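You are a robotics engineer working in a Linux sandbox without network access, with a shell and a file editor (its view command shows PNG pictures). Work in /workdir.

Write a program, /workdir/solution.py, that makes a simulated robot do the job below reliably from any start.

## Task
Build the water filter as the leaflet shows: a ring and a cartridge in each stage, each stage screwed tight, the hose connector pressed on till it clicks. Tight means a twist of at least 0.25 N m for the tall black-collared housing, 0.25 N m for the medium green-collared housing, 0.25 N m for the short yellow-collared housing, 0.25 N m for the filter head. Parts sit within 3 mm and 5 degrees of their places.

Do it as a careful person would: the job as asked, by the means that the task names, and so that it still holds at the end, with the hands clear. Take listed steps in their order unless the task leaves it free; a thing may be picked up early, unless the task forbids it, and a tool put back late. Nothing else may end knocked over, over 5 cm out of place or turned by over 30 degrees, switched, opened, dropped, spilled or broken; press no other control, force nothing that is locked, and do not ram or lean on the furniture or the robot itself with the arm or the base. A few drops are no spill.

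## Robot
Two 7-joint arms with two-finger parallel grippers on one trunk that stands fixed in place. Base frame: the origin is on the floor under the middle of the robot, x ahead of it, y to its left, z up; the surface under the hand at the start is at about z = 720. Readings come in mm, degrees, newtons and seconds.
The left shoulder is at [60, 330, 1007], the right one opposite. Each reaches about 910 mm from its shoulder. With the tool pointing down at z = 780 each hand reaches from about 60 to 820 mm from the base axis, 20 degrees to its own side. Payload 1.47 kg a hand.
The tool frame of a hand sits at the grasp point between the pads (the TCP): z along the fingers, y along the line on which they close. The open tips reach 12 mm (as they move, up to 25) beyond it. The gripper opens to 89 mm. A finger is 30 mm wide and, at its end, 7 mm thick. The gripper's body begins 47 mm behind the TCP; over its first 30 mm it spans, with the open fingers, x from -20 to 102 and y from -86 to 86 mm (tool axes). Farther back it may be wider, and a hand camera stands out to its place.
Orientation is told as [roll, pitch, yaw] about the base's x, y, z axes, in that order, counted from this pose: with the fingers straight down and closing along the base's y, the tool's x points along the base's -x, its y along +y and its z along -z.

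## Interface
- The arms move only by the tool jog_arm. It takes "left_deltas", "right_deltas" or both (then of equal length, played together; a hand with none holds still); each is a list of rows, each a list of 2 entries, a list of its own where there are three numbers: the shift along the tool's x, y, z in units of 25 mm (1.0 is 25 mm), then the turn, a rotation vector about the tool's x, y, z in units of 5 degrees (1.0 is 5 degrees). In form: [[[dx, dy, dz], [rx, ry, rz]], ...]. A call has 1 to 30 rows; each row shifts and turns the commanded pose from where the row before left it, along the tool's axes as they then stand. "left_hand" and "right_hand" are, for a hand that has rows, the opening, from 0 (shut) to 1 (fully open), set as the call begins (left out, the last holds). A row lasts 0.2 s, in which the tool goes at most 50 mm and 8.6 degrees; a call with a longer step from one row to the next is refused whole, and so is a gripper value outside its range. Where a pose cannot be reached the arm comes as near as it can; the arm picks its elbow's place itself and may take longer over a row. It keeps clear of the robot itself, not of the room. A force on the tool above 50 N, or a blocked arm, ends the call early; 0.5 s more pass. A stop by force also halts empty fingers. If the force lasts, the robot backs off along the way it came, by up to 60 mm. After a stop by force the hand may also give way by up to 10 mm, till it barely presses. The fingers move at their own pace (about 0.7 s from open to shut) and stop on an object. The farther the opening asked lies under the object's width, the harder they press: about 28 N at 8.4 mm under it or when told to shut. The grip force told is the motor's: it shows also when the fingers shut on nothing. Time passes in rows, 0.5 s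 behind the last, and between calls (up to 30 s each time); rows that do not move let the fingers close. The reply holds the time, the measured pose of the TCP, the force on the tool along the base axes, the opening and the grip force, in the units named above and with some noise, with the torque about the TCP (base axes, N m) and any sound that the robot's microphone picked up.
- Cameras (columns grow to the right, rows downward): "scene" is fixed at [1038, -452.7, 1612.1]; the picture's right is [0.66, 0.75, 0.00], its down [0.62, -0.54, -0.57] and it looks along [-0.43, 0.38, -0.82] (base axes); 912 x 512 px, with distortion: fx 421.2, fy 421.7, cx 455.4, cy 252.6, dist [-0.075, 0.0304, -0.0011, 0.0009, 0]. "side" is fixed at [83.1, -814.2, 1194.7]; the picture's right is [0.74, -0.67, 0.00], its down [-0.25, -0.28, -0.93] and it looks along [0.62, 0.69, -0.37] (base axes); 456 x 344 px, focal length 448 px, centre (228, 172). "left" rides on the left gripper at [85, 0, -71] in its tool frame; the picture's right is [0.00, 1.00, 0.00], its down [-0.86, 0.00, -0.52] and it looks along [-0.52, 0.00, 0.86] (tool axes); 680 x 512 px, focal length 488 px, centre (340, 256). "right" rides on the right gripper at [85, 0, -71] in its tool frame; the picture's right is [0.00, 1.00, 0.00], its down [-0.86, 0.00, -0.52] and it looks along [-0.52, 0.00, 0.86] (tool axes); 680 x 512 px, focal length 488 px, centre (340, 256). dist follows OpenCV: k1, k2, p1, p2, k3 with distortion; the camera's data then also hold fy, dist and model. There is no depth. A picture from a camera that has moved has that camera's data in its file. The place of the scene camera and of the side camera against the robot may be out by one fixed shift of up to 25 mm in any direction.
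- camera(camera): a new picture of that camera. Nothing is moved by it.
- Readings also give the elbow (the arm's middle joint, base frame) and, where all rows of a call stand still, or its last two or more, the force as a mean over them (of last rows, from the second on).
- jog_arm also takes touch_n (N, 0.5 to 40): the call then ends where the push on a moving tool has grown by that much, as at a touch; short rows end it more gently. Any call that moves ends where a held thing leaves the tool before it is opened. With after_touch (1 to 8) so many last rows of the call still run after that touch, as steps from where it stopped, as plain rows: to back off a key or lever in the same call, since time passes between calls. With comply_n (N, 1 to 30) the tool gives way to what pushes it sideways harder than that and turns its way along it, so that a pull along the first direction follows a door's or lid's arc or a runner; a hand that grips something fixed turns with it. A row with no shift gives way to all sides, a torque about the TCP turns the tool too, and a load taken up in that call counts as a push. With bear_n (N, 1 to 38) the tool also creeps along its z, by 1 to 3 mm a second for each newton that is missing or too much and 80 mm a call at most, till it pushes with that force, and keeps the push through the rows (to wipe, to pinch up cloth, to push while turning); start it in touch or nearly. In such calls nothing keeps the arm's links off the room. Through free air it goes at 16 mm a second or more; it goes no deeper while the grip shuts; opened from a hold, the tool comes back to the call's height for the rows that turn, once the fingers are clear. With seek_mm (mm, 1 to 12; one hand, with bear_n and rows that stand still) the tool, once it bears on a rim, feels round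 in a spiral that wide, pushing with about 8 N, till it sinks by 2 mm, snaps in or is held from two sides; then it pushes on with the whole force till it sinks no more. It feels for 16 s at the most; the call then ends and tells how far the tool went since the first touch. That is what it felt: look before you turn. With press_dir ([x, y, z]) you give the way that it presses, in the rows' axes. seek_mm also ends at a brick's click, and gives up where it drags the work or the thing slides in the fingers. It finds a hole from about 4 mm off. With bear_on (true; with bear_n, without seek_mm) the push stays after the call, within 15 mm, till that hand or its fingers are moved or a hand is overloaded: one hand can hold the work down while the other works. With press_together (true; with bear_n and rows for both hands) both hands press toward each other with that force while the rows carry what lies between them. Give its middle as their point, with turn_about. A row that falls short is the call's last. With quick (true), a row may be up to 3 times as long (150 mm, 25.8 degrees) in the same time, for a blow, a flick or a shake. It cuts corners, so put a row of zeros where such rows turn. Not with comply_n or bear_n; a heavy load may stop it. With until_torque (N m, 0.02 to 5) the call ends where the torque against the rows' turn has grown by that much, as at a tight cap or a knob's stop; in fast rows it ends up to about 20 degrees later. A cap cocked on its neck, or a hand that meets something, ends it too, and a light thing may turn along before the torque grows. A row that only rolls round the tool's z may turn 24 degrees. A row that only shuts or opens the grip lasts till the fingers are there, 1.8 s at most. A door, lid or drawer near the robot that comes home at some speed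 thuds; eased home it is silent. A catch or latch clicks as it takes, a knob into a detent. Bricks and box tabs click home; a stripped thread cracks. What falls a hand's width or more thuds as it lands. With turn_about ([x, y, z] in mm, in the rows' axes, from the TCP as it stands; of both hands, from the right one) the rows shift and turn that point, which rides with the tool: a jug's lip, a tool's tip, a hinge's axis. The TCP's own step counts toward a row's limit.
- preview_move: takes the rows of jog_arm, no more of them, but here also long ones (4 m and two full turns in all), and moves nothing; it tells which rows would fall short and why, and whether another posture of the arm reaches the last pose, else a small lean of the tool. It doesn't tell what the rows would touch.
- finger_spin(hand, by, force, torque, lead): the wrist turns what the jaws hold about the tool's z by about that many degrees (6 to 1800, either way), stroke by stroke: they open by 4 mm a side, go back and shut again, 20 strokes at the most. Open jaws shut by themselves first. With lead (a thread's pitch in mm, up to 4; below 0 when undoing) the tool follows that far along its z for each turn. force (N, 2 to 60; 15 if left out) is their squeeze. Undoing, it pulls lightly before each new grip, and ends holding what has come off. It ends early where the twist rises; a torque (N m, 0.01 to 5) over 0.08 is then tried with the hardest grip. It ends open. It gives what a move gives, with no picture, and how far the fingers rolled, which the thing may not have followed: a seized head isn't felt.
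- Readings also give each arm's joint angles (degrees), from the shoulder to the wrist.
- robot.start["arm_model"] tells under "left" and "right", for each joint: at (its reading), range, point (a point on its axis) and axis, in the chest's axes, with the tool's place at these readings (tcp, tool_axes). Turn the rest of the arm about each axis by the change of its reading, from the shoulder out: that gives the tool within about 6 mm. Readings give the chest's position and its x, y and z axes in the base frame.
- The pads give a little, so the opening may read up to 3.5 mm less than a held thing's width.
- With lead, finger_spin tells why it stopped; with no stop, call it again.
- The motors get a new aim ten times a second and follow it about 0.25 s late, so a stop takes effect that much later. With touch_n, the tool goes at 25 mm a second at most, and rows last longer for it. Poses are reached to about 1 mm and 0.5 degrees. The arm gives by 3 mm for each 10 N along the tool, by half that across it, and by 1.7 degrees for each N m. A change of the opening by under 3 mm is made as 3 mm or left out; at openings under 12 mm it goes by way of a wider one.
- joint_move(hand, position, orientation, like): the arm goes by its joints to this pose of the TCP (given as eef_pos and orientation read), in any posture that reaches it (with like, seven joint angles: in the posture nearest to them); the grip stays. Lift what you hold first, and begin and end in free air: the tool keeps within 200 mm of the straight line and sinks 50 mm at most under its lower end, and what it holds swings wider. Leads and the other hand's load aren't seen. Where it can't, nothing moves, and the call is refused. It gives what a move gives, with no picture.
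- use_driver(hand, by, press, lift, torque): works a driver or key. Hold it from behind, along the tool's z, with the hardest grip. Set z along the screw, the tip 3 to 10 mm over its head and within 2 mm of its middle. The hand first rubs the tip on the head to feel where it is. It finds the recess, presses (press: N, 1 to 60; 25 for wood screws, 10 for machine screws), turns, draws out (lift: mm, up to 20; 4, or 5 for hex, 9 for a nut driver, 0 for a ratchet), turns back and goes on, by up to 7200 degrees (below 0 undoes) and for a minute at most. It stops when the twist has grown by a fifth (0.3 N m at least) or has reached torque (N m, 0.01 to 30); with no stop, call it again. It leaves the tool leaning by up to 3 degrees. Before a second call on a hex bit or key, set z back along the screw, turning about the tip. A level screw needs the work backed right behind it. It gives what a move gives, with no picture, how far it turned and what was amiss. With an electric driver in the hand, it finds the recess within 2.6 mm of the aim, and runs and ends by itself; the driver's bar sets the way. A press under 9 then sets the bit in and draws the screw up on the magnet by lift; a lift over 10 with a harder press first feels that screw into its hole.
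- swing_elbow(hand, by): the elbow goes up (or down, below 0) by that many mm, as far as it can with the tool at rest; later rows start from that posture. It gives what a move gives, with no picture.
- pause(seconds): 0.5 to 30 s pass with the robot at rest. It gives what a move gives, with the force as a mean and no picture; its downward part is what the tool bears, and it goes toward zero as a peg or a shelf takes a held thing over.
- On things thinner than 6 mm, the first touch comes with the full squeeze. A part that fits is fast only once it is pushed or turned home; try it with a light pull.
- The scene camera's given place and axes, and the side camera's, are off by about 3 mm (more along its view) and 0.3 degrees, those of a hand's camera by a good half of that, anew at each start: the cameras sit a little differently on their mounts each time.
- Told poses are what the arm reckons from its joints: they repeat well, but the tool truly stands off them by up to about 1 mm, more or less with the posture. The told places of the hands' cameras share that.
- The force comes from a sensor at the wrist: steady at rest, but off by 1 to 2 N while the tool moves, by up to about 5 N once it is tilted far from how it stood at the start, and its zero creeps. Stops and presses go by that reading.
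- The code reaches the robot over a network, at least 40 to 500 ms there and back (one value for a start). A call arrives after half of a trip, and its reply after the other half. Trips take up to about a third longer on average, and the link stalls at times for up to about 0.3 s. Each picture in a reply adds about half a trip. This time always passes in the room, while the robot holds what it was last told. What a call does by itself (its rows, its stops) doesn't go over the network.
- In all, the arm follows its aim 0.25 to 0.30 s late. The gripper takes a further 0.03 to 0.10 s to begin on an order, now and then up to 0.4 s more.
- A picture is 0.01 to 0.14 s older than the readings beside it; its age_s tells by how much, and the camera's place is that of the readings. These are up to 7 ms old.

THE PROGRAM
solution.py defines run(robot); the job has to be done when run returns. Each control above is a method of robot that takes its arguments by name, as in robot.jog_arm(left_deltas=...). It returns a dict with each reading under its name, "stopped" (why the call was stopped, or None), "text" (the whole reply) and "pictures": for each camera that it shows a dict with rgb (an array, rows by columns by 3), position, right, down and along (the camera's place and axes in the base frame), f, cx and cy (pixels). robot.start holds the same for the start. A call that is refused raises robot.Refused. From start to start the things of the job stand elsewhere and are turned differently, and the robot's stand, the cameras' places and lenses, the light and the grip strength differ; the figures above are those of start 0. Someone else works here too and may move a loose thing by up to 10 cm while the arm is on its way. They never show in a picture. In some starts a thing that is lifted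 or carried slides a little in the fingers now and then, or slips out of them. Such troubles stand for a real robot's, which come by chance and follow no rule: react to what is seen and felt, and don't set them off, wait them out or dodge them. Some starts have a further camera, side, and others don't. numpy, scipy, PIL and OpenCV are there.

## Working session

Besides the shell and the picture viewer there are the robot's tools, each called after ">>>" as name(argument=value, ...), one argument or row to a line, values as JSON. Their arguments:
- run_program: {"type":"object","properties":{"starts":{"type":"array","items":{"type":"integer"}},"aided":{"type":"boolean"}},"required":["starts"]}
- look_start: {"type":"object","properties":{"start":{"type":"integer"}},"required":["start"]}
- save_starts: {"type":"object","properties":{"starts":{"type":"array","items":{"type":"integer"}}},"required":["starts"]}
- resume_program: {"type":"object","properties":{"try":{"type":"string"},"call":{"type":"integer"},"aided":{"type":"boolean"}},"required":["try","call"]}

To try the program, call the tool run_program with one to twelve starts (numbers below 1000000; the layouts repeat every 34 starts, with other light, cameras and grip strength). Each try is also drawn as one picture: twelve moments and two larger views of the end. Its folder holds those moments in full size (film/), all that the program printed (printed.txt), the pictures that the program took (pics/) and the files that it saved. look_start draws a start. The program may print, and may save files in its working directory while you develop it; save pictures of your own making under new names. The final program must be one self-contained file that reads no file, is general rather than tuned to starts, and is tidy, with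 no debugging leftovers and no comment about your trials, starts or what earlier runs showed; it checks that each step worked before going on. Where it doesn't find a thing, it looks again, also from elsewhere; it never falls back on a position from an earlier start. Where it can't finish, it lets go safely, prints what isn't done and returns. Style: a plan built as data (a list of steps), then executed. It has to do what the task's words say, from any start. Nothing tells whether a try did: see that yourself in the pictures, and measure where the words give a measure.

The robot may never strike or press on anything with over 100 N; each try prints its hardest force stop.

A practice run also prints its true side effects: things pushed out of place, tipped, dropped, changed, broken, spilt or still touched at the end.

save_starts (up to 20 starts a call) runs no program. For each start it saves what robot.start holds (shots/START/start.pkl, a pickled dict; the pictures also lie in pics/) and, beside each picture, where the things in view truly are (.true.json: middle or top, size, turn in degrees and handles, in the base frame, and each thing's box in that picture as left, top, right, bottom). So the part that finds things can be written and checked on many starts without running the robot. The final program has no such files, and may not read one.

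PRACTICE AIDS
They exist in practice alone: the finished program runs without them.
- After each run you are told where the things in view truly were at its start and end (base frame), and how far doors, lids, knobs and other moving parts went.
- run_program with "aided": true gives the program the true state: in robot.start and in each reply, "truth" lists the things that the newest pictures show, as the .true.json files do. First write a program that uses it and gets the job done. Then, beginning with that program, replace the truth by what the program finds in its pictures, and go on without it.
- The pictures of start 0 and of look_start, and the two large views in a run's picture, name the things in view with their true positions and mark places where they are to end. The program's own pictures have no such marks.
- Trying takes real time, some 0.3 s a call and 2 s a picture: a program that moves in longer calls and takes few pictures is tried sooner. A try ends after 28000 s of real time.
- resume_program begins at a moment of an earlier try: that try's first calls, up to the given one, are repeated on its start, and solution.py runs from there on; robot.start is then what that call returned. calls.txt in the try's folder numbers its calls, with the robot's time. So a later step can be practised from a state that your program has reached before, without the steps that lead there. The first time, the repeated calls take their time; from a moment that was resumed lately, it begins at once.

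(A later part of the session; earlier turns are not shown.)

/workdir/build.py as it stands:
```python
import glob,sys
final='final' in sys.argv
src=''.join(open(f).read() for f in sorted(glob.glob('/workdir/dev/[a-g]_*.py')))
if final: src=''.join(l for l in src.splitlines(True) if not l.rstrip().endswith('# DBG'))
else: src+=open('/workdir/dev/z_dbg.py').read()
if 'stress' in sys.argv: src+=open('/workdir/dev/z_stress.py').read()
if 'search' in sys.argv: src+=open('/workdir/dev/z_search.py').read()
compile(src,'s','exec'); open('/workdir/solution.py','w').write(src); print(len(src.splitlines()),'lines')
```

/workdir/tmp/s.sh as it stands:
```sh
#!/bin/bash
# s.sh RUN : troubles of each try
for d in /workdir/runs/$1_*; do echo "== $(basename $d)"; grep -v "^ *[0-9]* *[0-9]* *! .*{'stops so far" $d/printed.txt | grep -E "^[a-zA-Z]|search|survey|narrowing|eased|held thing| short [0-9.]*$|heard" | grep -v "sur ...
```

```bash
cd /workdir; python3 build.py search
```

```text
1992 lines
```

>>> run_program(
  starts=[44,65,69,71,72,73,74,75,77,79,80,81],
  aided=true,
)

```text
start 44: the program ran to its end; ended at 200 s after 109 calls; force stops 0; side effects: none; picture: runs/026_start44/film.png
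truly, at the start (base frame, mm): filter foot middle [719.0, 15.0, 752.0], turned -95.0 degrees; sealing ring middle [614.0, -200.0, 739.0], turned -90.0 degrees; carbon cartridge middle [750.0, -125.0, 753.0], turned -90.0 degrees; sealing ring middle [614.0, -278.0, 739.0], turned -90.0 degrees; zeolite cartridge middle [695.0, -123.0, 749.0], turned -99.0 degrees; sealing ring middle [692.0, -200.0, 739.0], turned -90.0 degrees; felt cartridge middle [633.0, -118.0, 745.0], turned 68.0 degrees; sealing ring middle [692.0, -278.0, 739.0], turned -90.0 degrees; mesh cartridge middle [774.0, -229.0, 739.0], turned -11.0 degrees; tall black-collared housing middle [717.0, 272.0, 757.0], turned -92.0 degrees; medium green-collared housing middle [696.0, 158.0, 753.0], turned 134.0 degrees; short yellow-collared housing middle [613.0, 275.0, 749.0], turned -92.0 degrees; filter head middle [611.0, 183.0, 747.0], turned -92.0 degrees; hose connector middle [777.0, -292.0, 743.0], turned 43.0 degrees; green housing tray middle [664.0, 227.0, 728.0], turned -92.0 degrees; paint brush middle [819.0, 428.0, 726.0], turned -28.0 degrees
truly, at the end (base frame, mm): filter foot middle [717.0, 16.0, 752.0], turned -95.0 degrees; sealing ring middle [614.0, -200.0, 739.0], turned -90.0 degrees; carbon cartridge middle [750.0, -125.0, 753.0], turned -90.0 degrees; sealing ring middle [614.0, -278.0, 739.0], turned -90.0 degrees; zeolite cartridge middle [695.0, -123.0, 749.0], turned -99.0 degrees; sealing ring middle [692.0, -200.0, 739.0], turned -90.0 degrees; felt cartridge middle [633.0, -118.0, 745.0], turned 68.0 degrees; sealing ring middle [692.0, -278.0, 739.0], turned -90.0 degrees; mesh cartridge middle [774.0, -229.0, 739.0], turned -11.0 degrees; tall black-collared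 housing middle [717.0, 272.0, 757.0], turned -92.0 degrees; medium green-collared housing middle [696.0, 158.0, 753.0], turned 134.0 degrees; short yellow-collared housing middle [613.0, 275.0, 749.0], turned -92.0 degrees; filter head middle [611.0, 183.0, 747.0], turned -92.0 degrees; hose connector middle [777.0, -292.0, 743.0], turned 43.0 degrees; blue t-shirt middle [513.0, -506.0, 765.0], its own corners (two of the hem, then the upper outer ends) [[613.0, -550.0, 722.0], [580.0, -531.0, 721.0], [610.0, -466.0, 750.0], [610.0, -481.0, 724.0]], the middle of its top edge [455.0, -484.0, 798.0], 12% lying open

start 65: the program ran to its end; ended at 1546 s after 895 calls; force stops 0; side effects: none; picture: runs/026_start65/film.png
truly, at the start (base frame, mm): filter foot middle [690.0, 177.0, 752.0], turned -95.0 degrees; sealing ring middle [614.0, -50.0, 739.0], turned -90.0 degrees; carbon cartridge middle [750.0, 25.0, 753.0], turned -90.0 degrees; sealing ring middle [614.0, -128.0, 739.0], turned -90.0 degrees; zeolite cartridge middle [680.0, 25.0, 749.0], turned -90.0 degrees; sealing ring middle [692.0, -50.0, 739.0], turned -90.0 degrees; felt cartridge middle [630.0, 43.0, 745.0], turned 13.0 degrees; sealing ring middle [692.0, -128.0, 739.0], turned -90.0 degrees; mesh cartridge middle [799.0, -55.0, 735.0], turned -33.0 degrees; tall black-collared housing middle [745.0, 421.0, 751.0], turned 21.0 degrees; medium green-collared housing middle [732.0, 340.0, 753.0], turned -86.0 degrees; short yellow-collared housing middle [639.0, 420.0, 749.0], turned -4.0 degrees; filter head middle [615.0, 313.0, 747.0], turned -101.0 degrees; hose connector middle [789.0, -120.0, 743.0], turned 40.0 degrees; cartridge board middle [680.0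, -55.0, 728.0], turned -90.0 degrees; blue t-shirt middle [513.0, -356.0, 765.0], its own corners (two of the hem, then the upper outer ends) [[613.0, -400.0, 722.0], [580.0, -381.0, 721.0], [610.0, -316.0, 750.0], [610.0, -331.0, 724.0]], the middle of its top edge [455.0, -334.0, 798.0], 12% lying open
truly, at the end (base frame, mm): filter foot middle [453.0, 72.0, 752.0], turned -102.0 degrees; sealing ring middle [453.0, 72.0, 774.0], turned -90.0 degrees; carbon cartridge middle [453.0, 72.0, 801.0], turned -55.0 degrees; sealing ring middle [453.0, 71.0, 831.0], turned -80.0 degrees; zeolite cartridge middle [453.0, 72.0, 854.0], turned -116.0 degrees; sealing ring middle [452.0, 71.0, 881.0], turned -80.0 degrees; felt cartridge middle [452.0, 72.0, 900.0], turned -3.0 degrees; sealing ring middle [453.0, 71.0, 922.0], turned -65.0 degrees; mesh cartridge middle [453.0, 72.0, 935.0], turned 105.0 degrees; tall black-collared housing middle [453.0, 72.0, 809.0], turned 159.0 degrees; medium green-collared housing middle [453.0, 72.0, 862.0], turned -104.0 degrees; short yellow-collared housing middle [453.0, 72.0, 908.0], turned -24.0 degrees; filter head middle [453.0, 72.0, 947.0], turned -148.0 degrees; hose connector middle [452.0, 72.0, 976.0], turned -37.0 degrees; blue t-shirt middle [513.0, -356.0, 765.0], its own corners (two of the hem, then the upper outer ends) [[613.0, -400.0, 722.0], [580.0, -381.0, 721.0], [610.0, -316.0, 750.0], [610.0, -331.0, 724.0]], the middle of its top edge [455.0, -334.0, 798.0], 12% lying open; green housing tray middle [677.0, 382.0, 728.0], turned -86.0 degrees

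start 69: the program ran to its end; ended at 1424 s after 851 calls; force stops 0; side effects: none; picture: runs/026_start69/film.png
truly, at the start (base frame, mm): filter foot middle [626.0, 174.0, 752.0], turned -177.0 degrees; sealing ring middle [557.0, -58.0, 739.0], turned -94.0 degrees; carbon cartridge middle [698.0, 7.0, 753.0], turned -94.0 degrees; sealing ring middle [551.0, -136.0, 739.0], turned -94.0 degrees; zeolite cartridge middle [628.0, 12.0, 749.0], turned -94.0 degrees; sealing ring middle [635.0, -64.0, 739.0], turned -94.0 degrees; felt cartridge middle [558.0, 17.0, 745.0], turned -94.0 degrees; sealing ring middle [629.0, -142.0, 739.0], turned -94.0 degrees; mesh cartridge middle [701.0, -69.0, 739.0], turned -94.0 degrees; tall black-collared housing middle [679.0, 436.0, 757.0], turned -89.0 degrees; medium green-collared housing middle [681.0, 344.0, 753.0], turned -89.0 degrees; short yellow-collared housing middle [605.0, 440.0, 749.0], turned 73.0 degrees; filter head middle [592.0, 351.0, 747.0], turned -169.0 degrees; hose connector middle [697.0, -172.0, 743.0], turned -79.0 degrees; cartridge board middle [623.0, -68.0, 728.0], turned -94.0 degrees; green housing tray middle [628.0, 389.0, 728.0], turned -89.0 degrees
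truly, at the end (base frame, mm): filter foot middle [395.0, 72.0, 752.0], turned -164.0 degrees; sealing ring middle [395.0, 72.0, 774.0], turned -85.0 degrees; carbon cartridge middle [395.0, 72.0, 801.0], turned -54.0 degrees; sealing ring middle [396.0, 73.0, 831.0], turned -86.0 degrees; zeolite cartridge middle [395.0, 72.0, 854.0], turned -115.0 degrees; sealing ring middle [395.0, 73.0, 881.0], turned -93.0 degrees; felt cartridge middle [395.0, 73.0, 900.0], turned -110.0 degrees; sealing ring middle [396.0, 73.0, 922.0], turned -93.0 degrees; mesh cartridge middle [395.0, 72.0, 935.0], turned -82.0 degrees; tall black-collared housing middle [395.0, 72.0, 809.0], turned -151.0 degrees; medium green-collared housing middle [395.0, 72.0, 862.0], turned -116.0 degrees; short yellow-collared housing middle [395.0, 72.0, 908.0], turned 53.0 degrees; filter head middle [395.0, 72.0, 947.0], turned 126.0 degrees; hose connector middle [395.0, 72.0, 976.0], turned -7.0 degrees; blue t-shirt middle [463.0, -356.0, 765.0], its own corners (two of the hem, then the upper outer ends) [[563.0, -400.0, 722.0], [530.0, -381.0, 721.0], [560.0, -316.0, 750.0], [560.0, -331.0, 724.0]], the middle of its top edge [405.0, -334.0, 798.0], 12% lying open; green housing tray middle [628.0, 389.0, 728.0], turned -89.0 degrees

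start 71: the program ran to its end; ended at 1516 s after 797 calls; force stops 0; side effects: none; picture: runs/026_start71/film.png
truly, at the start (base frame, mm): filter foot middle [640.0, 119.0, 752.0], turned -99.0 degrees; sealing ring middle [554.0, -91.0, 739.0], turned -92.0 degrees; carbon cartridge middle [693.0, -21.0, 753.0], turned -92.0 degrees; sealing ring middle [551.0, -169.0, 739.0], turned -92.0 degrees; zeolite cartridge middle [623.0, -19.0, 749.0], turned -92.0 degrees; sealing ring middle [632.0, -94.0, 739.0], turned -92.0 degrees; felt cartridge middle [553.0, -16.0, 745.0], turned -92.0 degrees; sealing ring middle [629.0, -172.0, 739.0], turned -92.0 degrees; mesh cartridge middle [713.0, -124.0, 739.0], turned -60.0 degrees; tall black-collared housing middle [671.0, 376.0, 757.0], turned -88.0 degrees; medium green-collared housing middle [660.0, 263.0, 753.0], turned 165.0 degrees; short yellow-collared housing middle [556.0, 354.0, 749.0], turned -15.0 degrees; filter head middle [570.0, 280.0, 747.0], turned -88.0 degrees; hose connector middle [777.0, -253.0, 734.0], turned 156.0 degrees; green housing tray middle [620.0, 328.0, 728.0], turned -88.0 degrees; cartridge board middle [620.0, -99.0, 728.0], turned -92.0 degrees
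truly, at the end (base frame, mm): filter foot middle [395.0, 74.0, 752.0], turned -102.0 degrees; sealing ring middle [394.0, 73.0, 774.0], turned 74.0 degrees; carbon cartridge middle [394.0, 74.0, 801.0], turned -73.0 degrees; sealing ring middle [395.0, 74.0, 831.0], turned -86.0 degrees; zeolite cartridge middle [395.0, 74.0, 854.0], turned -87.0 degrees; sealing ring middle [395.0, 75.0, 881.0], turned -85.0 degrees; felt cartridge middle [395.0, 74.0, 900.0], turned -89.0 degrees; sealing ring middle [395.0, 75.0, 922.0], turned -66.0 degrees; mesh cartridge middle [394.0, 74.0, 935.0], turned -36.0 degrees; tall black-collared housing middle [395.0, 74.0, 809.0], turned -148.0 degrees; medium green-collared housing middle [395.0, 74.0, 862.0], turned 109.0 degrees; short yellow-collared housing middle [395.0, 74.0, 908.0], turned -83.0 degrees; filter head middle [395.0, 74.0, 947.0], turned -140.0 degrees; hose connector middle [395.0, 74.0, 976.0], turned -121.0 degrees; blue t-shirt middle [463.0, -406.0, 765.0], its own corners (two of the hem, then the upper outer ends) [[563.0, -450.0, 722.0], [530.0, -431.0, 721.0], [560.0, -366.0, 750.0], [560.0, -381.0, 724.0]], the middle of its top edge [405.0, -384.0, 798.0], 12% lying open; green housing tray middle [621.0, 328.0, 728.0], turned -88.0 degrees

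start 72: the program ran to its end; ended at 1527 s after 812 calls; force stops 0; side effects: filter ring on the floor; picture: runs/026_start72/film.png
truly, at the start (base frame, mm): filter foot middle [702.0, 85.0, 752.0], turned -86.0 degrees; sealing ring middle [614.0, -150.0, 739.0], turned -90.0 degrees; carbon cartridge middle [750.0, -75.0, 753.0], turned -90.0 degrees; sealing ring middle [614.0, -228.0, 739.0], turned -90.0 degrees; zeolite cartridge middle [670.0, -70.0, 749.0], turned 141.0 degrees; sealing ring middle [692.0, -150.0, 739.0], turned -90.0 degrees; felt cartridge middle [610.0, -75.0, 745.0], turned -90.0 degrees; sealing ring middle [692.0, -228.0, 739.0], turned -90.0 degrees; mesh cartridge middle [771.0, -166.0, 739.0], turned -18.0 degrees; tall black-collared housing middle [687.0, 330.0, 751.0], turned 98.0 degrees; medium green-collared housing middle [737.0, 224.0, 753.0], turned -156.0 degrees; short yellow-collared housing middle [601.0, 321.0, 749.0], turned 37.0 degrees; filter head middle [628.0, 234.0, 747.0], turned -90.0 degrees; hose connector middle [779.0, -359.0, 734.0], turned 103.0 degrees; blue t-shirt middle [513.0, -456.0, 765.0], its own corners (two of the hem, then the upper outer ends) [[613.0, -500.0, 722.0], [580.0, -481.0, 721.0], [610.0, -416.0, 750.0], [610.0, -431.0, 724.0]], the middle of its top edge [455.0, -434.0, 798.0], 12% lying open
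truly, at the end (base frame, mm): filter foot middle [435.0, 75.0, 752.0], turned -76.0 degrees; sealing ring middle [436.0, 74.0, 774.0], turned 66.0 degrees; carbon cartridge middle [435.0, 75.0, 801.0], turned -13.0 degrees; sealing ring middle [435.0, 75.0, 831.0], turned -61.0 degrees; zeolite cartridge middle [435.0, 75.0, 854.0], turned 155.0 degrees; sealing ring middle [436.0, 75.0, 881.0], turned -62.0 degrees; felt cartridge middle [435.0, 75.0, 900.0], turned -75.0 degrees; sealing ring middle [151.0, 445.0, 2.0], turned 17.0 degrees; mesh cartridge middle [776.0, -160.0, 739.0], turned -17.0 degrees; tall black-collared housing middle [435.0, 75.0, 809.0], turned -100.0 degrees; medium green-collared housing middle [435.0, 75.0, 862.0], turned 152.0 degrees; short yellow-collared housing middle [435.0, 75.0, 908.0], turned -19.0 degrees; filter head middle [628.0, 234.0, 747.0], turned -90.0 degrees; hose connector middle [779.0, -359.0, 734.0], turned 103.0 degrees; blue t-shirt middle [513.0, -456.0, 765.0], its own corners (two of the hem, then the upper outer ends) [[613.0, -500.0, 722.0], [580.0, -481.0, 721.0], [610.0, -416.0, 750.0], [610.0, -431.0, 724.0]], the middle of its top edge [455.0, -434.0, 798.0], 12% lying open; green housing tray middle [680.0, 280.0, 728.0], turned -90.0 degrees

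start 73: the program ran to its end; ended at 1399 s after 806 calls; force stops 0; side effects: none; picture: runs/026_start73/film.png
truly, at the start (base frame, mm): filter foot middle [656.0, 168.0, 752.0], turned -79.0 degrees; sealing ring middle [564.0, -50.0, 739.0], turned -90.0 degrees; carbon cartridge middle [700.0, 25.0, 753.0], turned -90.0 degrees; sealing ring middle [564.0, -128.0, 739.0], turned -90.0 degrees; zeolite cartridge middle [630.0, 25.0, 749.0], turned -90.0 degrees; sealing ring middle [642.0, -50.0, 739.0], turned -90.0 degrees; felt cartridge middle [560.0, 25.0, 745.0], turned -90.0 degrees; sealing ring middle [642.0, -128.0, 739.0], turned -90.0 degrees; mesh cartridge middle [732.0, -180.0, 735.0], turned 149.0 degrees; tall black-collared housing middle [692.0, 439.0, 751.0], turned 6.0 degrees; medium green-collared housing middle [685.0, 330.0, 753.0], turned 99.0 degrees; short yellow-collared housing middle [571.0, 431.0, 749.0], turned -91.0 degrees; filter head middle [587.0, 320.0, 747.0], turned -57.0 degrees; hose connector middle [732.0, -122.0, 743.0], turned 116.0 degrees; green housing tray middle [622.0, 384.0, 728.0], turned -91.0 degrees; cartridge board middle [630.0, -55.0, 728.0], turned -90.0 degrees
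truly, at the end (base frame, mm): filter foot middle [398.0, 71.0, 752.0], turned -79.0 degrees; sealing ring middle [398.0, 72.0, 774.0], turned -95.0 degrees; carbon cartridge middle [398.0, 71.0, 801.0], turned -108.0 degrees; sealing ring middle [398.0, 71.0, 831.0], turned -77.0 degrees; zeolite cartridge middle [398.0, 72.0, 854.0], turned -113.0 degrees; sealing ring middle [398.0, 72.0, 881.0], turned -91.0 degrees; felt cartridge middle [398.0, 71.0, 900.0], turned -112.0 degrees; sealing ring middle [397.0, 71.0, 922.0], turned -76.0 degrees; mesh cartridge middle [397.0, 71.0, 935.0], turned -139.0 degrees; tall black-collared housing middle [398.0, 71.0, 809.0], turned 50.0 degrees; medium green-collared housing middle [398.0, 71.0, 862.0], turned 79.0 degrees; short yellow-collared housing middle [398.0, 71.0, 908.0], turned -159.0 degrees; filter head middle [398.0, 71.0, 947.0], turned -115.0 degrees; hose connector middle [398.0, 71.0, 976.0], turned -17.0 degrees; blue t-shirt middle [463.0, -356.0, 765.0], its own corners (two of the hem, then the upper outer ends) [[563.0, -400.0, 722.0], [530.0, -381.0, 721.0], [560.0, -316.0, 750.0], [560.0, -331.0, 724.0]], the middle of its top edge [405.0, -334.0, 798.0], 12% lying open; green housing tray middle [622.0, 384.0, 728.0], turned -91.0 degrees

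start 74: the program ran to its end; ended at 1311 s after 760 calls; force stops 1, the hardest at 50 N; side effects: none; picture: runs/026_start74/film.png
truly, at the start (base frame, mm): filter foot middle [653.0, -44.0, 752.0], turned -92.0 degrees; sealing ring middle [564.0, -250.0, 739.0], turned -90.0 degrees; carbon cartridge middle [691.0, -168.0, 753.0], turned 158.0 degrees; sealing ring middle [564.0, -328.0, 739.0], turned -90.0 degrees; zeolite cartridge middle [630.0, -175.0, 749.0], turned -90.0 degrees; sealing ring middle [642.0, -250.0, 739.0], turned -90.0 degrees; felt cartridge middle [560.0, -175.0, 745.0], turned -90.0 degrees; sealing ring middle [642.0, -328.0, 739.0], turned -90.0 degrees; mesh cartridge middle [703.0, -278.0, 739.0], turned 8.0 degrees; tall black-collared housing middle [667.0, 222.0, 757.0], turned -86.0 degrees; medium green-collared housing middle [674.0, 130.0, 753.0], turned -86.0 degrees; short yellow-collared housing middle [595.0, 184.0, 749.0], turned 9.0 degrees; filter head middle [547.0, 99.0, 747.0], turned -56.0 degrees; hose connector middle [708.0, -328.0, 752.0], turned -90.0 degrees; green housing tray middle [619.0, 172.0, 728.0], turned -86.0 degrees; cartridge board middle [630.0, -255.0, 728.0], turned -90.0 degrees
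truly, at the end (base frame, mm): filter foot middle [382.0, -23.0, 752.0], turned -103.0 degrees; sealing ring middle [382.0, -22.0, 774.0], turned -65.0 degrees; carbon cartridge middle [382.0, -23.0, 801.0], turned 179.0 degrees; sealing ring middle [382.0, -22.0, 831.0], turned -71.0 degrees; zeolite cartridge middle [382.0, -23.0, 854.0], turned -70.0 degrees; sealing ring middle [382.0, -22.0, 881.0], turned -66.0 degrees; felt cartridge middle [382.0, -24.0, 900.0], turned -72.0 degrees; sealing ring middle [382.0, -23.0, 922.0], turned -64.0 degrees; mesh cartridge middle [383.0, -23.0, 935.0], turned 36.0 degrees; tall black-collared housing middle [382.0, -23.0, 809.0], turned -150.0 degrees; medium green-collared housing middle [382.0, -23.0, 862.0], turned -140.0 degrees; short yellow-collared housing middle [382.0, -23.0, 908.0], turned -44.0 degrees; filter head middle [382.0, -23.0, 947.0], turned -91.0 degrees; hose connector middle [382.0, -23.0, 976.0], turned -37.0 degrees; blue t-shirt middle [463.0, -556.0, 765.0], its own corners (two of the hem, then the upper outer ends) [[563.0, -600.0, 722.0], [530.0, -581.0, 721.0], [560.0, -516.0, 750.0], [560.0, -531.0, 724.0]], the middle of its top edge [405.0, -534.0, 798.0], 12% lying open; cartridge board middle [631.0, -254.0, 728.0], turned -89.0 degrees

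start 75: the program ran to its end; ended at 1532 s after 819 calls; force stops 0; side effects: none; picture: runs/026_start75/film.png
truly, at the start (base frame, mm): filter foot middle [691.0, 107.0, 752.0], turned -98.0 degrees; sealing ring middle [614.0, -100.0, 739.0], turned -90.0 degrees; carbon cartridge middle [750.0, -25.0, 753.0], turned -90.0 degrees; sealing ring middle [614.0, -178.0, 739.0], turned -90.0 degrees; zeolite cartridge middle [676.0, -7.0, 749.0], turned 73.0 degrees; sealing ring middle [692.0, -100.0, 739.0], turned -90.0 degrees; felt cartridge middle [610.0, -25.0, 745.0], turned -90.0 degrees; sealing ring middle [692.0, -178.0, 739.0], turned -90.0 degrees; mesh cartridge middle [784.0, -151.0, 739.0], turned 81.0 degrees; tall black-collared housing middle [716.0, 370.0, 757.0], turned -89.0 degrees; medium green-collared housing middle [717.0, 278.0, 753.0], turned -89.0 degrees; short yellow-collared housing middle [612.0, 369.0, 749.0], turned -89.0 degrees; filter head middle [613.0, 277.0, 747.0], turned -89.0 degrees; hose connector middle [758.0, -206.0, 743.0], turned 105.0 degrees; blue t-shirt middle [514.0, -406.0, 765.0], its own corners (two of the hem, then the upper outer ends) [[613.0, -450.0, 722.0], [580.0, -431.0, 721.0], [610.0, -366.0, 750.0], [611.0, -381.0, 724.0]], the middle of its top edge [455.0, -384.0, 798.0], 12% lying open; green housing tray middle [664.0, 323.0, 728.0], turned -89.0 degrees
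truly, at the end (base frame, mm): filter foot middle [450.0, 73.0, 752.0], turned -105.0 degrees; sealing ring middle [450.0, 73.0, 774.0], turned 73.0 degrees; carbon cartridge middle [450.0, 74.0, 801.0], turned 5.0 degrees; sealing ring middle [450.0, 73.0, 831.0], turned -67.0 degrees; zeolite cartridge middle [450.0, 74.0, 854.0], turned 84.0 degrees; sealing ring middle [450.0, 73.0, 881.0], turned -85.0 degrees; felt cartridge middle [450.0, 74.0, 900.0], turned -92.0 degrees; sealing ring middle [450.0, 74.0, 922.0], turned -64.0 degrees; mesh cartridge middle [450.0, 73.0, 935.0], turned 60.0 degrees; tall black-collared housing middle [450.0, 73.0, 809.0], turned -145.0 degrees; medium green-collared housing middle [450.0, 73.0, 862.0], turned -141.0 degrees; short yellow-collared housing middle [450.0, 73.0, 908.0], turned -153.0 degrees; filter head middle [450.0, 73.0, 947.0], turned -137.0 degrees; hose connector middle [450.0, 74.0, 976.0], turned 10.0 degrees; blue t-shirt middle [514.0, -406.0, 765.0], its own corners (two of the hem, then the upper outer ends) [[613.0, -450.0, 722.0], [580.0, -431.0, 721.0], [610.0, -366.0, 750.0], [611.0, -381.0, 724.0]], the middle of its top edge [455.0, -384.0, 798.0], 12% lying open; green housing tray middle [664.0, 323.0, 728.0], turned -89.0 degrees

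start 77: the program ran to its end; ended at 1861 s after 902 calls; force stops 0; side effects: none; picture: runs/026_start77/film.png
truly, at the start (base frame, mm): filter foot middle [694.0, -39.0, 752.0], turned -92.0 degrees; sealing ring middle [614.0, -250.0, 739.0], turned -90.0 degrees; carbon cartridge middle [750.0, -175.0, 753.0], turned -90.0 degrees; sealing ring middle [614.0, -328.0, 739.0], turned -90.0 degrees; zeolite cartridge middle [680.0, -175.0, 749.0], turned -90.0 degrees; sealing ring middle [692.0, -250.0, 739.0], turned -90.0 degrees; felt cartridge middle [610.0, -175.0, 745.0], turned -90.0 degrees; sealing ring middle [692.0, -328.0, 739.0], turned -90.0 degrees; mesh cartridge middle [758.0, -250.0, 739.0], turned -90.0 degrees; tall black-collared housing middle [710.0, 219.0, 757.0], turned -93.0 degrees; medium green-collared housing middle [706.0, 127.0, 753.0], turned -93.0 degrees; short yellow-collared housing middle [606.0, 223.0, 749.0], turned -93.0 degrees; filter head middle [606.0, 150.0, 747.0], turned -105.0 degrees; hose connector middle [833.0, -391.0, 734.0], turned 163.0 degrees; blue t-shirt middle [513.0, -556.0, 765.0], its own corners (two of the hem, then the upper outer ends) [[613.0, -600.0, 722.0], [580.0, -581.0, 721.0], [610.0, -516.0, 750.0], [610.0, -531.0, 724.0]], the middle of its top edge [455.0, -534.0, 798.0], 12% lying open; green housing tray middle [656.0, 175.0, 728.0], turned -93.0 degrees
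truly, at the end (base frame, mm): filter foot middle [451.0, -25.0, 752.0], turned -99.0 degrees; sealing ring middle [452.0, -25.0, 774.0], turned 86.0 degrees; carbon cartridge middle [451.0, -25.0, 801.0], turned -73.0 degrees; sealing ring middle [452.0, -25.0, 831.0], turned -74.0 degrees; zeolite cartridge middle [451.0, -25.0, 854.0], turned -77.0 degrees; sealing ring middle [452.0, -25.0, 881.0], turned -74.0 degrees; felt cartridge middle [451.0, -25.0, 900.0], turned -78.0 degrees; sealing ring middle [452.0, -25.0, 922.0], turned -71.0 degrees; mesh cartridge middle [451.0, -25.0, 935.0], turned -96.0 degrees; tall black-collared housing middle [451.0, -25.0, 809.0], turned -150.0 degrees; medium green-collared housing middle [451.0, -25.0, 862.0], turned -143.0 degrees; short yellow-collared housing middle [451.0, -25.0, 908.0], turned -152.0 degrees; filter head middle [451.0, -25.0, 947.0], turned -146.0 degrees; hose connector middle [451.0, -25.0, 976.0], turned -170.0 degrees; blue t-shirt middle [513.0, -556.0, 765.0], its own corners (two of the hem, then the upper outer ends) [[613.0, -600.0, 722.0], [580.0, -581.0, 721.0], [610.0, -516.0, 750.0], [610.0, -531.0, 724.0]], the middle of its top edge [455.0, -534.0, 798.0], 12% lying open

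start 79: the program ran to its end; ended at 1426 s after 816 calls; force stops 0; side effects: none; picture: runs/026_start79/film.png
truly, at the start (base frame, mm): filter foot middle [692.0, 18.0, 752.0], turned 160.0 degrees; sealing ring middle [611.0, -220.0, 739.0], turned -90.0 degrees; carbon cartridge middle [747.0, -144.0, 753.0], turned -90.0 degrees; sealing ring middle [612.0, -298.0, 739.0], turned -90.0 degrees; zeolite cartridge middle [668.0, -149.0, 749.0], turned -32.0 degrees; sealing ring middle [689.0, -219.0, 739.0], turned -90.0 degrees; felt cartridge middle [607.0, -145.0, 745.0], turned -90.0 degrees; sealing ring middle [690.0, -297.0, 739.0], turned -90.0 degrees; mesh cartridge middle [755.0, -219.0, 739.0], turned -90.0 degrees; tall black-collared housing middle [713.0, 283.0, 752.0], turned -53.0 degrees; medium green-collared housing middle [727.0, 195.0, 753.0], turned -6.0 degrees; short yellow-collared housing middle [611.0, 262.0, 749.0], turned 18.0 degrees; filter head middle [628.0, 184.0, 747.0], turned -90.0 degrees; hose connector middle [779.0, -292.0, 743.0], turned -155.0 degrees; blue t-shirt middle [513.0, -506.0, 765.0], its own corners (two of the hem, then the upper outer ends) [[613.0, -550.0, 722.0], [580.0, -531.0, 721.0], [610.0, -466.0, 750.0], [610.0, -481.0, 724.0]], the middle of its top edge [455.0, -484.0, 798.0], 12% lying open; green housing tray middle [680.0, 230.0, 728.0], turned -90.0 degrees
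truly, at the end (base frame, mm): filter foot middle [446.0, 16.0, 752.0], turned 160.0 degrees; sealing ring middle [446.0, 15.0, 774.0], turned 83.0 degrees; carbon cartridge middle [445.0, 16.0, 801.0], turned -48.0 degrees; sealing ring middle [446.0, 16.0, 831.0], turned -66.0 degrees; zeolite cartridge middle [446.0, 16.0, 854.0], turned -12.0 degrees; sealing ring middle [446.0, 16.0, 881.0], turned -74.0 degrees; felt cartridge middle [446.0, 16.0, 900.0], turned -73.0 degrees; sealing ring middle [446.0, 16.0, 922.0], turned -69.0 degrees; mesh cartridge middle [446.0, 16.0, 935.0], turned -91.0 degrees; tall black-collared housing middle [446.0, 16.0, 809.0], turned -117.0 degrees; medium green-collared housing middle [446.0, 16.0, 862.0], turned -60.0 degrees; short yellow-collared housing middle [446.0, 16.0, 908.0], turned -40.0 degrees; filter head middle [446.0, 16.0, 947.0], turned -130.0 degrees; hose connector middle [445.0, 16.0, 976.0], turned 3.0 degrees; blue t-shirt middle [513.0, -506.0, 765.0], its own corners (two of the hem, then the upper outer ends) [[613.0, -550.0, 722.0], [580.0, -531.0, 721.0], [610.0, -466.0, 750.0], [610.0, -481.0, 724.0]], the middle of its top edge [455.0, -484.0, 798.0], 12% lying open

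start 80: the program ran to its end; ended at 1478 s after 834 calls; force stops 0; side effects: none; picture: runs/026_start80/film.png
truly, at the start (base frame, mm): filter foot middle [641.0, 119.0, 752.0], turned 12.0 degrees; sealing ring middle [564.0, -96.0, 739.0], turned -88.0 degrees; carbon cartridge middle [697.0, -17.0, 753.0], turned -88.0 degrees; sealing ring middle [566.0, -174.0, 739.0], turned -88.0 degrees; zeolite cartridge middle [609.0, -27.0, 749.0], turned -29.0 degrees; sealing ring middle [642.0, -94.0, 739.0], turned -88.0 degrees; felt cartridge middle [553.0, -7.0, 745.0], turned 109.0 degrees; sealing ring middle [644.0, -172.0, 739.0], turned -88.0 degrees; mesh cartridge middle [748.0, -94.0, 736.0], turned 5.0 degrees; tall black-collared housing middle [683.0, 380.0, 757.0], turned -92.0 degrees; medium green-collared housing middle [678.0, 265.0, 753.0], turned 58.0 degrees; short yellow-collared housing middle [597.0, 394.0, 749.0], turned -45.0 degrees; filter head middle [576.0, 292.0, 747.0], turned -92.0 degrees; hose connector middle [715.0, -213.0, 743.0], turned -70.0 degrees; cartridge board middle [630.0, -99.0, 728.0], turned -88.0 degrees; green housing tray middle [629.0, 336.0, 728.0], turned -92.0 degrees
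truly, at the end (base frame, mm): filter foot middle [392.0, 74.0, 752.0], turned 13.0 degrees; sealing ring middle [393.0, 74.0, 774.0], turned 90.0 degrees; carbon cartridge middle [392.0, 74.0, 801.0], turned -46.0 degrees; sealing ring middle [392.0, 75.0, 831.0], turned -68.0 degrees; zeolite cartridge middle [392.0, 74.0, 854.0], turned -22.0 degrees; sealing ring middle [392.0, 74.0, 881.0], turned -70.0 degrees; felt cartridge middle [392.0, 74.0, 900.0], turned 113.0 degrees; sealing ring middle [392.0, 74.0, 922.0], turned -59.0 degrees; mesh cartridge middle [392.0, 74.0, 935.0], turned 177.0 degrees; tall black-collared housing middle [392.0, 74.0, 809.0], turned -148.0 degrees; medium green-collared housing middle [392.0, 74.0, 862.0], turned 4.0 degrees; short yellow-collared housing middle [392.0, 74.0, 908.0], turned -111.0 degrees; filter head middle [392.0, 74.0, 947.0], turned -141.0 degrees; hose connector middle [392.0, 74.0, 976.0], turned -10.0 degrees; blue t-shirt middle [463.0, -406.0, 765.0], its own corners (two of the hem, then the upper outer ends) [[563.0, -450.0, 722.0], [530.0, -431.0, 721.0], [560.0, -366.0, 750.0], [560.0, -381.0, 724.0]], the middle of its top edge [405.0, -384.0, 798.0], 12% lying open; green housing tray middle [629.0, 336.0, 728.0], turned -92.0 degrees

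start 81: the program ran to its end; ended at 1600 s after 854 calls; force stops 1, the hardest at 50 N; side effects: none; picture: runs/026_start81/film.png
truly, at the start (base frame, mm): filter foot middle [696.0, 122.0, 752.0], turned -100.0 degrees; sealing ring middle [610.0, -93.0, 739.0], turned -91.0 degrees; carbon cartridge middle [747.0, -20.0, 753.0], turned -91.0 degrees; sealing ring middle [609.0, -171.0, 739.0], turned -91.0 degrees; zeolite cartridge middle [677.0, -19.0, 749.0], turned -91.0 degrees; sealing ring middle [688.0, -94.0, 739.0], turned -91.0 degrees; felt cartridge middle [607.0, -18.0, 745.0], turned -91.0 degrees; sealing ring middle [687.0, -172.0, 739.0], turned -91.0 degrees; mesh cartridge middle [763.0, -225.0, 735.0], turned -143.0 degrees; tall black-collared housing middle [751.0, 400.0, 751.0], turned 137.0 degrees; medium green-collared housing middle [709.0, 269.0, 753.0], turned 10.0 degrees; short yellow-collared housing middle [611.0, 362.0, 749.0], turned -57.0 degrees; filter head middle [628.0, 284.0, 747.0], turned -90.0 degrees; hose connector middle [750.0, -123.0, 743.0], turned -171.0 degrees; green housing tray middle [680.0, 330.0, 728.0], turned -90.0 degrees; cartridge board middle [676.0, -99.0, 728.0], turned -91.0 degrees
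truly, at the end (base frame, mm): filter foot middle [445.0, 73.0, 752.0], turned -101.0 degrees; sealing ring middle [446.0, 72.0, 774.0], turned 69.0 degrees; carbon cartridge middle [445.0, 73.0, 801.0], turned -87.0 degrees; sealing ring middle [446.0, 72.0, 831.0], turned -64.0 degrees; zeolite cartridge middle [445.0, 73.0, 854.0], turned -77.0 degrees; sealing ring middle [446.0, 73.0, 881.0], turned -73.0 degrees; felt cartridge middle [445.0, 73.0, 900.0], turned -90.0 degrees; sealing ring middle [446.0, 72.0, 922.0], turned -65.0 degrees; mesh cartridge middle [445.0, 73.0, 935.0], turned -72.0 degrees; tall black-collared housing middle [445.0, 73.0, 809.0], turned -129.0 degrees; medium green-collared housing middle [445.0, 73.0, 862.0], turned -40.0 degrees; short yellow-collared housing middle [445.0, 73.0, 908.0], turned -118.0 degrees; filter head middle [445.0, 73.0, 947.0], turned -136.0 degrees; hose connector middle [445.0, 73.0, 976.0], turned -12.0 degrees; blue t-shirt middle [513.0, -406.0, 765.0], its own corners (two of the hem, then the upper outer ends) [[613.0, -450.0, 722.0], [580.0, -431.0, 721.0], [610.0, -366.0, 750.0], [610.0, -381.0, 724.0]], the middle of its top edge [455.0, -384.0, 798.0], 12% lying open; green housing tray middle [680.0, 330.0, 728.0], turned -90.0 degrees
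```

```bash
cd /workdir; cat runs/026_start44/printed.txt | cut -c1-220 | head -80
```

```text
   0    0 STEP look_for foot
  11   33   park [-6.2 -0.2  4.9  0.4  2.7 -0.2 -2.8]
  17   41 survey 14 of 14 conn [ 777 -290  744] t89 s0.57 err[-0.4  1.8  0.7] T90
  17   41 STEP set_out foot
  18   58   park [-1.1 -0.   0.9 -0.1  0.3 -0.  -0.5]
  22   64   seen foot [718  14 751] t0 s0.89 err[-0.6 -1.1 -0.9] T0 0.88 0.81 moved 2.6
  22   64   grasp left side cost 1.3 lean 10 w 42 
  27   72   last foot [718  14 751] t0 s0.94 err[-1.  -0.8 -0.9] T0 moved 0.5
  30   78   grip w 42.3 of 42.4 short 1.0 [3.6 0.  0.7]
  32   81    ! jog_arm {'left hand out of reach, approached as far as the arm can': 'row 3 (row 3: the arm is stretched; short by 2.0 mm and 5.0 degrees)'}
  33   82    ! jog_arm {'left hand out of reach, approached as far as the arm can': 'row 1 (row 1: the arm is stretched; short by 3.0 mm and 5.0 degrees)'}
  34   83    ! jog_arm {'left hand out of reach, approached as far as the arm can': 'row 1 (row 1: the arm is stretched; short by 4.0 mm and 4.0 degrees)'}
set_out foot: the left arm fell short of [720.   8. 798.]
  37   88 STEP set_out foot
  41   93   seen foot [718  14 751] t0 s0.89 err[-1. -2. -1.] T0 0.88 0.85 moved 8.4
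  41   93   grasp left side cost 1.3 lean 10 w 42 
  44   98   last foot [718  14 751] t0 s0.93 err[-1.1 -1.9 -1. ] T0 moved 0.2
  47  105   grip w 42.3 of 42.4 short 1.3 [2.6 1.1 3.2]
  49  108    ! jog_arm {'left hand out of reach, approached as far as the arm can': 'row 3 (row 3: the arm is stretched; short by 1.0 mm and 5.0 degrees)'}
  50  109    ! jog_arm {'left hand out of reach, approached as far as the arm can': 'row 1 (row 1: the arm is stretched; short by 2.0 mm and 5.0 degrees)'}
  51  110    ! jog_arm {'left hand out of reach, approached as far as the arm can': 'row 1 (row 1: the arm is stretched; short by 3.0 mm and 4.0 degrees)'}
set_out foot: the left arm fell short of [720.   8. 798.]
  54  114 STEP set_out foot
  58  120   seen foot [718  14 751] t0 s0.91 err[-0.4 -1.9 -1.1] T0 0.86 0.87 moved 6.6
  58  120   grasp left side cost 1.3 lean 10 w 42 
  62  126   last foot [717  14 751] t0 s0.93 err[-0.6 -2.  -1.1] T0 moved 0.1
  65  133   grip w 42.3 of 42.4 short 1.2 [1.9 0.6 2.9]
  67  136    ! jog_arm {'left hand out of reach, approached as far as the arm can': 'row 3 (row 3: the arm is stretched; short by 1.0 mm and 5.0 degrees)'}
  68  137    ! jog_arm {'left hand out of reach, approached as far as the arm can': 'row 1 (row 1: the arm is stretched; short by 2.0 mm and 4.0 degrees)'}
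  69  137    ! jog_arm {'left hand out of reach, approached as far as the arm can': 'row 1 (row 1: the arm is stretched; short by 3.0 mm and 4.0 degrees)'}
set_out foot: the left arm fell short of [719.   8. 797.]
  72  142 STEP set_out foot
  76  147   seen foot [717  14 751] t0 s0.90 err[-0.7 -1.9 -1.2] T0 0.86 0.85 moved 7.1
  76  147   grasp left side cost 1.3 lean 10 w 42 
  81  155   last foot [717  14 751] t0 s0.93 err[-0.8 -2.  -1.2] T0 moved 0.1
  84  161   grip w 42.3 of 42.4 short 1.5 [2.3 0.7 1.9]
  86  164    ! jog_arm {'left hand out of reach, approached as far as the arm can': 'row 3 (row 3: the arm is stretched; short by 1.0 mm and 5.0 degrees)'}
  87  165    ! jog_arm {'left hand out of reach, approached as far as the arm can': 'row 1 (row 1: the arm is stretched; short by 2.0 mm and 5.0 degrees)'}
  88  166    ! jog_arm {'left hand out of reach, approached as far as the arm can': 'row 1 (row 1: the arm is stretched; short by 2.0 mm and 4.0 degrees)'}
set_out foot: the left arm fell short of [719.   8. 797.]
  91  170 STEP set_out foot
  95  175   seen foot [717  14 750] t0 s0.90 err[-1.1 -1.9 -1.5] T0 0.86 0.86 moved 7.1
  95  175   grasp left side cost 1.3 lean 10 w 42 
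  98  180   last foot [717  14 750] t0 s0.89 err[-1.2 -2.3 -1.5] T0 moved 0.4
 101  186   grip w 42.3 of 42.4 short 1.8 [2.3 0.9 2.6]
 103  188    ! jog_arm {'left hand out of reach, approached as far as the arm can': 'row 2 (row 2: the arm is stretched; short by 2.0 mm and 4.0 degrees)'}
 104  189    ! jog_arm {'left hand out of reach, approached as far as the arm can': 'row 1 (row 1: the arm is stretched; short by 2.0 mm and 4.0 degrees)'}
 105  190    ! jog_arm {'left hand out of reach, approached as far as the arm can': 'row 1 (row 1: the arm is stretched; short by 3.0 mm and 3.0 degrees)'}
set_out foot: the left arm fell short of [718.   8. 797.]
 109  200   park [ 17.6  -0.7 -13.9  -0.6  -8.1   0.7   7.6]
Not done: set_out foot, calibrate foot, lay ring, put carbon cartridge, put tall housing, screw tall housing, lay ring, put zeolite cartridge, put medium housing, screw medium housing, lay ring, put felt cartridge, put s
                                                                                                                                                                                                                            
```

```bash
cd /workdir; bash tmp/s.sh 026 190 | grep -v "search filter" | cut -c1-190
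```

```text
== 026_start44
set_out foot: the left arm fell short of [720.   8. 798.]
set_out foot: the left arm fell short of [720.   8. 798.]
set_out foot: the left arm fell short of [719.   8. 797.]
set_out foot: the left arm fell short of [719.   8. 797.]
set_out foot: the left arm fell short of [718.   8. 797.]
Not done: set_out foot, calibrate foot, lay ring, put carbon cartridge, put tall housing, screw tall housing, lay ring, put zeolite cartridge, put medium housing, screw medium housing, lay r
== 026_start65
 178  346   search tall [715 420 753] t89 s0.77 err[ 0.7 -0.7  0.6] T90
 241  458   search TEST ('h', 3) [-17.5  70.3   0. ] err [ 0.8 -1.7  0. ]
 366  673   search TEST ('h', 5) [-54.4  26.9   0. ] err [ 0.6 -1.3  0. ]
 411  738   search TEST ('d', 7) [ 74.  -25.1   0. ] err [ 0.2 -0.6  0. ]
 493  888   search TEST ('h', 7) [  5.8 -49.5   0. ] err [-0.  0.  0.]
 536  952   eased -0.0
 560  986   search TEST ('h', 9) [ 65.4 -63.3   0. ] err [ 0.5 -0.4  0. ]
The filter is built.
== 026_start69
set_out foot: the foot does not slide along
 203  369   search TEST ('h', 3) [-59.7 -33.4   0. ] err [-0.2 -0.1  0. ]
 303  536   search TEST ('h', 4) [54.4 42.5  0. ] err [ 0.4 -0.6  0. ]
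 452  780   search TEST ('h', 7) [ 22.1 -54.8   0. ] err [ 0.7 -0.2  0. ]
 524  889   search TEST ('d', 10) [ 0.9 46.4  0. ] err [-0.6 -0.2  0. ]
 606 1032   search TEST ('h', 10) [-73.  47.   0.] err [ 0.9 -0.6  0. ]
 637 1079   search TEST ('h', 11) [-42.8 -58.6   0. ] err [0.5 0.1 0. ]
 828 1390   eased 10.1
The filter is built.
== 026_start71
 107  237   search TEST ('h', 1) [-49.3   2.4   0. ] err [-0.3  0.3  0. ]
 288  568   search TEST ('h', 5) [-38.5  32.    0. ] err [0.2 0.3 0. ]
 588 1124   search TEST ('h', 11) [ 90.1 -11.6   0. ] err [-0.5  0.3  0. ]
The filter is built.
== 026_start72
set_out foot: the foot does not slide along
 533  959   search TEST ('h', 8) [ 45.7 -51.    0. ] err [0.6 0.1 0. ]
 661 1182    ! jog_arm {'stopped': 'stopped in row 3 (right hand): the held thing left the tool; the commanded pose is now the measured one', 'heard': 'thud, thud'}
 661 1182   search TEST ('h', 10) [ 31. -75.   0.] FAILED the right arm was stopped: stopped in row 3 (right hand): the held thing left the tool; the commanded pose is now the measured one
lay ring: the ring has slipped out of the fingers
 669 1191   search
 695 1236 survey 0 of 1
 722 1300 survey 0 of 1
lay ring: the ring is not to be seen
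 750 1366 survey 0 of 1
lay ring: the ring is not to be seen
 779 1430 survey 0 of 1
lay ring: the ring is not to be seen
 807 1496 survey 0 of 1
lay ring: the ring is not to be seen
Not done: lay ring, put mesh cartridge, put head, screw head, press connector
== 026_start73
 133  275   search TEST ('h', 2) [ 27.3 -30.4   0. ] err [-0.3 -0.1  0. ]
 203  382   search TEST ('d', 4) [-61.7 -65.2   0. ] err [ 0.3 -0.3  0. ]
 487  865   search shor [594 384 750] t0 s0.96 err[-0.1  0.2  0.7] T0
 522  916   search TEST ('d', 10) [88.8 44.4  0. ] err [-0.4  0.2  0. ]
 633 1109   search TEST ('h', 11) [-58.7   8.9   0. ] err [0.2 0.  0. ]
The filter is built.
== 026_start74
 139  262   search TEST ('h', 2) [ 26.2 -93.8   0. ] err [0.  0.1 0. ]
 172  316   search TEST ('h', 3) [-4.7 78.7  0. ] err [ 0.6 -2.1  0. ]
 191  343   search TEST ('d', 4) [ 44.7 -81.4   0. ] err [ 0.2 -0.1  0. ]
 321  565   eased -0.4
 465  810   search TEST ('h', 8) [-80.7  38.7   0. ] err [ 0.3 -0.1  0. ]
The filter is built.
== 026_start75
 103  229   search TEST ('h', 1) [ 50.1 -15.7   0. ] err [-0.2 -0.4  0. ]
 157  317   search TEST ('h', 2) [-35.7 -57.    0. ] err [0.7 0.2 0. ]
 292  580   search TEST ('h', 4) [-10.9 -57.    0. ] FAILED the filter is not to be seen
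 324  631   search TEST ('h', 5) [75.9 37.4  0. ] err [ 0.2 -0.3  0. ]
 451  867   search TEST ('h', 7) [ 38.1 -48.4   0. ] err [-0.4 -0.8  0. ]
 510  965   search TEST ('h', 9) [-74.7 -25.2   0. ] err [-0.   0.4  0. ]
The filter is built.
== 026_start77
set_out foot: the foot does not slide along
set_out foot: the foot does not slide along
calibrate foot: the foot has moved
 169  374    ! jog_arm {'stopped': 'stopped in row 8 (right hand): the held thing left the tool; the commanded pose is now the measured one'}
lay ring: the right arm was stopped: stopped in row 8 (right hand): the held thing left the tool; the commanded pose is now the measured one
 175  383   search ring [ 472 -103  727] t12 s0.78 err[ 0.2  1.2 -6. ] T26
 221  467   search TEST ('h', 2) [ 9.  65.6  0. ] err [-0.1  0.1  0. ]
 381  793   eased 0.0
 401  832    ! jog_arm {'stopped': 'stopped in row 6 (left hand): the held thing left the tool; the commanded pose is now the measured one'}
put medium housing: the left arm was stopped: stopped in row 6 (left hand): the held thing left the tool; the commanded pose is now the measured one
 407  841   search medi [700 127 754] t0 s0.92 err[0.3 0.1 1.3] T0
 424  871   search TEST ('h', 6) [ 50.4 -33.4   0. ] err [1.4 0.7 0. ]
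 550 1130   search TEST ('h', 8) [-43.5 -40.3   0. ] err [-0.2  0.3  0. ]
 600 1224   search TEST ('d', 10) [19.5 85.8  0. ] err [0.6 0.3 0. ]
The filter is built.
== 026_start79
 316  586   search TEST ('h', 4) [ 51.2 -30.6   0. ] err [-0.1 -1.1  0. ]
 468  839   search TEST ('h', 7) [ 31.6 -54.4   0. ] err [-0.3 -1.2  0. ]
 648 1134   search TEST ('h', 11) [-80.5 -53.3   0. ] err [0.9 0.3 0. ]
The filter is built.
== 026_start80
 147  285   search TEST ('h', 2) [-7.7 78.9  0. ] err [-0.2 -0.2  0. ]
 330  599   search TEST ('h', 6) [  8.2 -95.8   0. ] err [ 0.4 -1.1  0. ]
 633 1127   search TEST ('h', 11) [-6.2 44.9  0. ] err [ 0.  -0.1  0. ]
 666 1180   search TEST ('h', 12) [-10.3  66.2   0. ] err [ 0.4 -1.4  0. ]
The filter is built.
== 026_start81
 223  456   search TEST ('h', 3) [-86.1  18.5   0. ] err [0.9 0.1 0. ]
 323  642   search TEST ('h', 4) [ 58.4 -32.6   0. ] err [-1.1 -1.6  0. ]
 477  919   search TEST ('h', 7) [-26.4 -30.1   0. ] err [-0.6 -1.6  0. ]
 553 1042   search TEST ('d', 10) [61.2 69.4  0. ] err [ 0.5 -1.5  0. ]
 658 1240   search TEST ('h', 11) [ -7.4 -73.9   0. ] err [ 0.  -1.1  0. ]
 694 1302   search TEST ('h', 12) [41.9 20.1  0. ] err [ 0.2 -1.   0. ]
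The filter is built.
```

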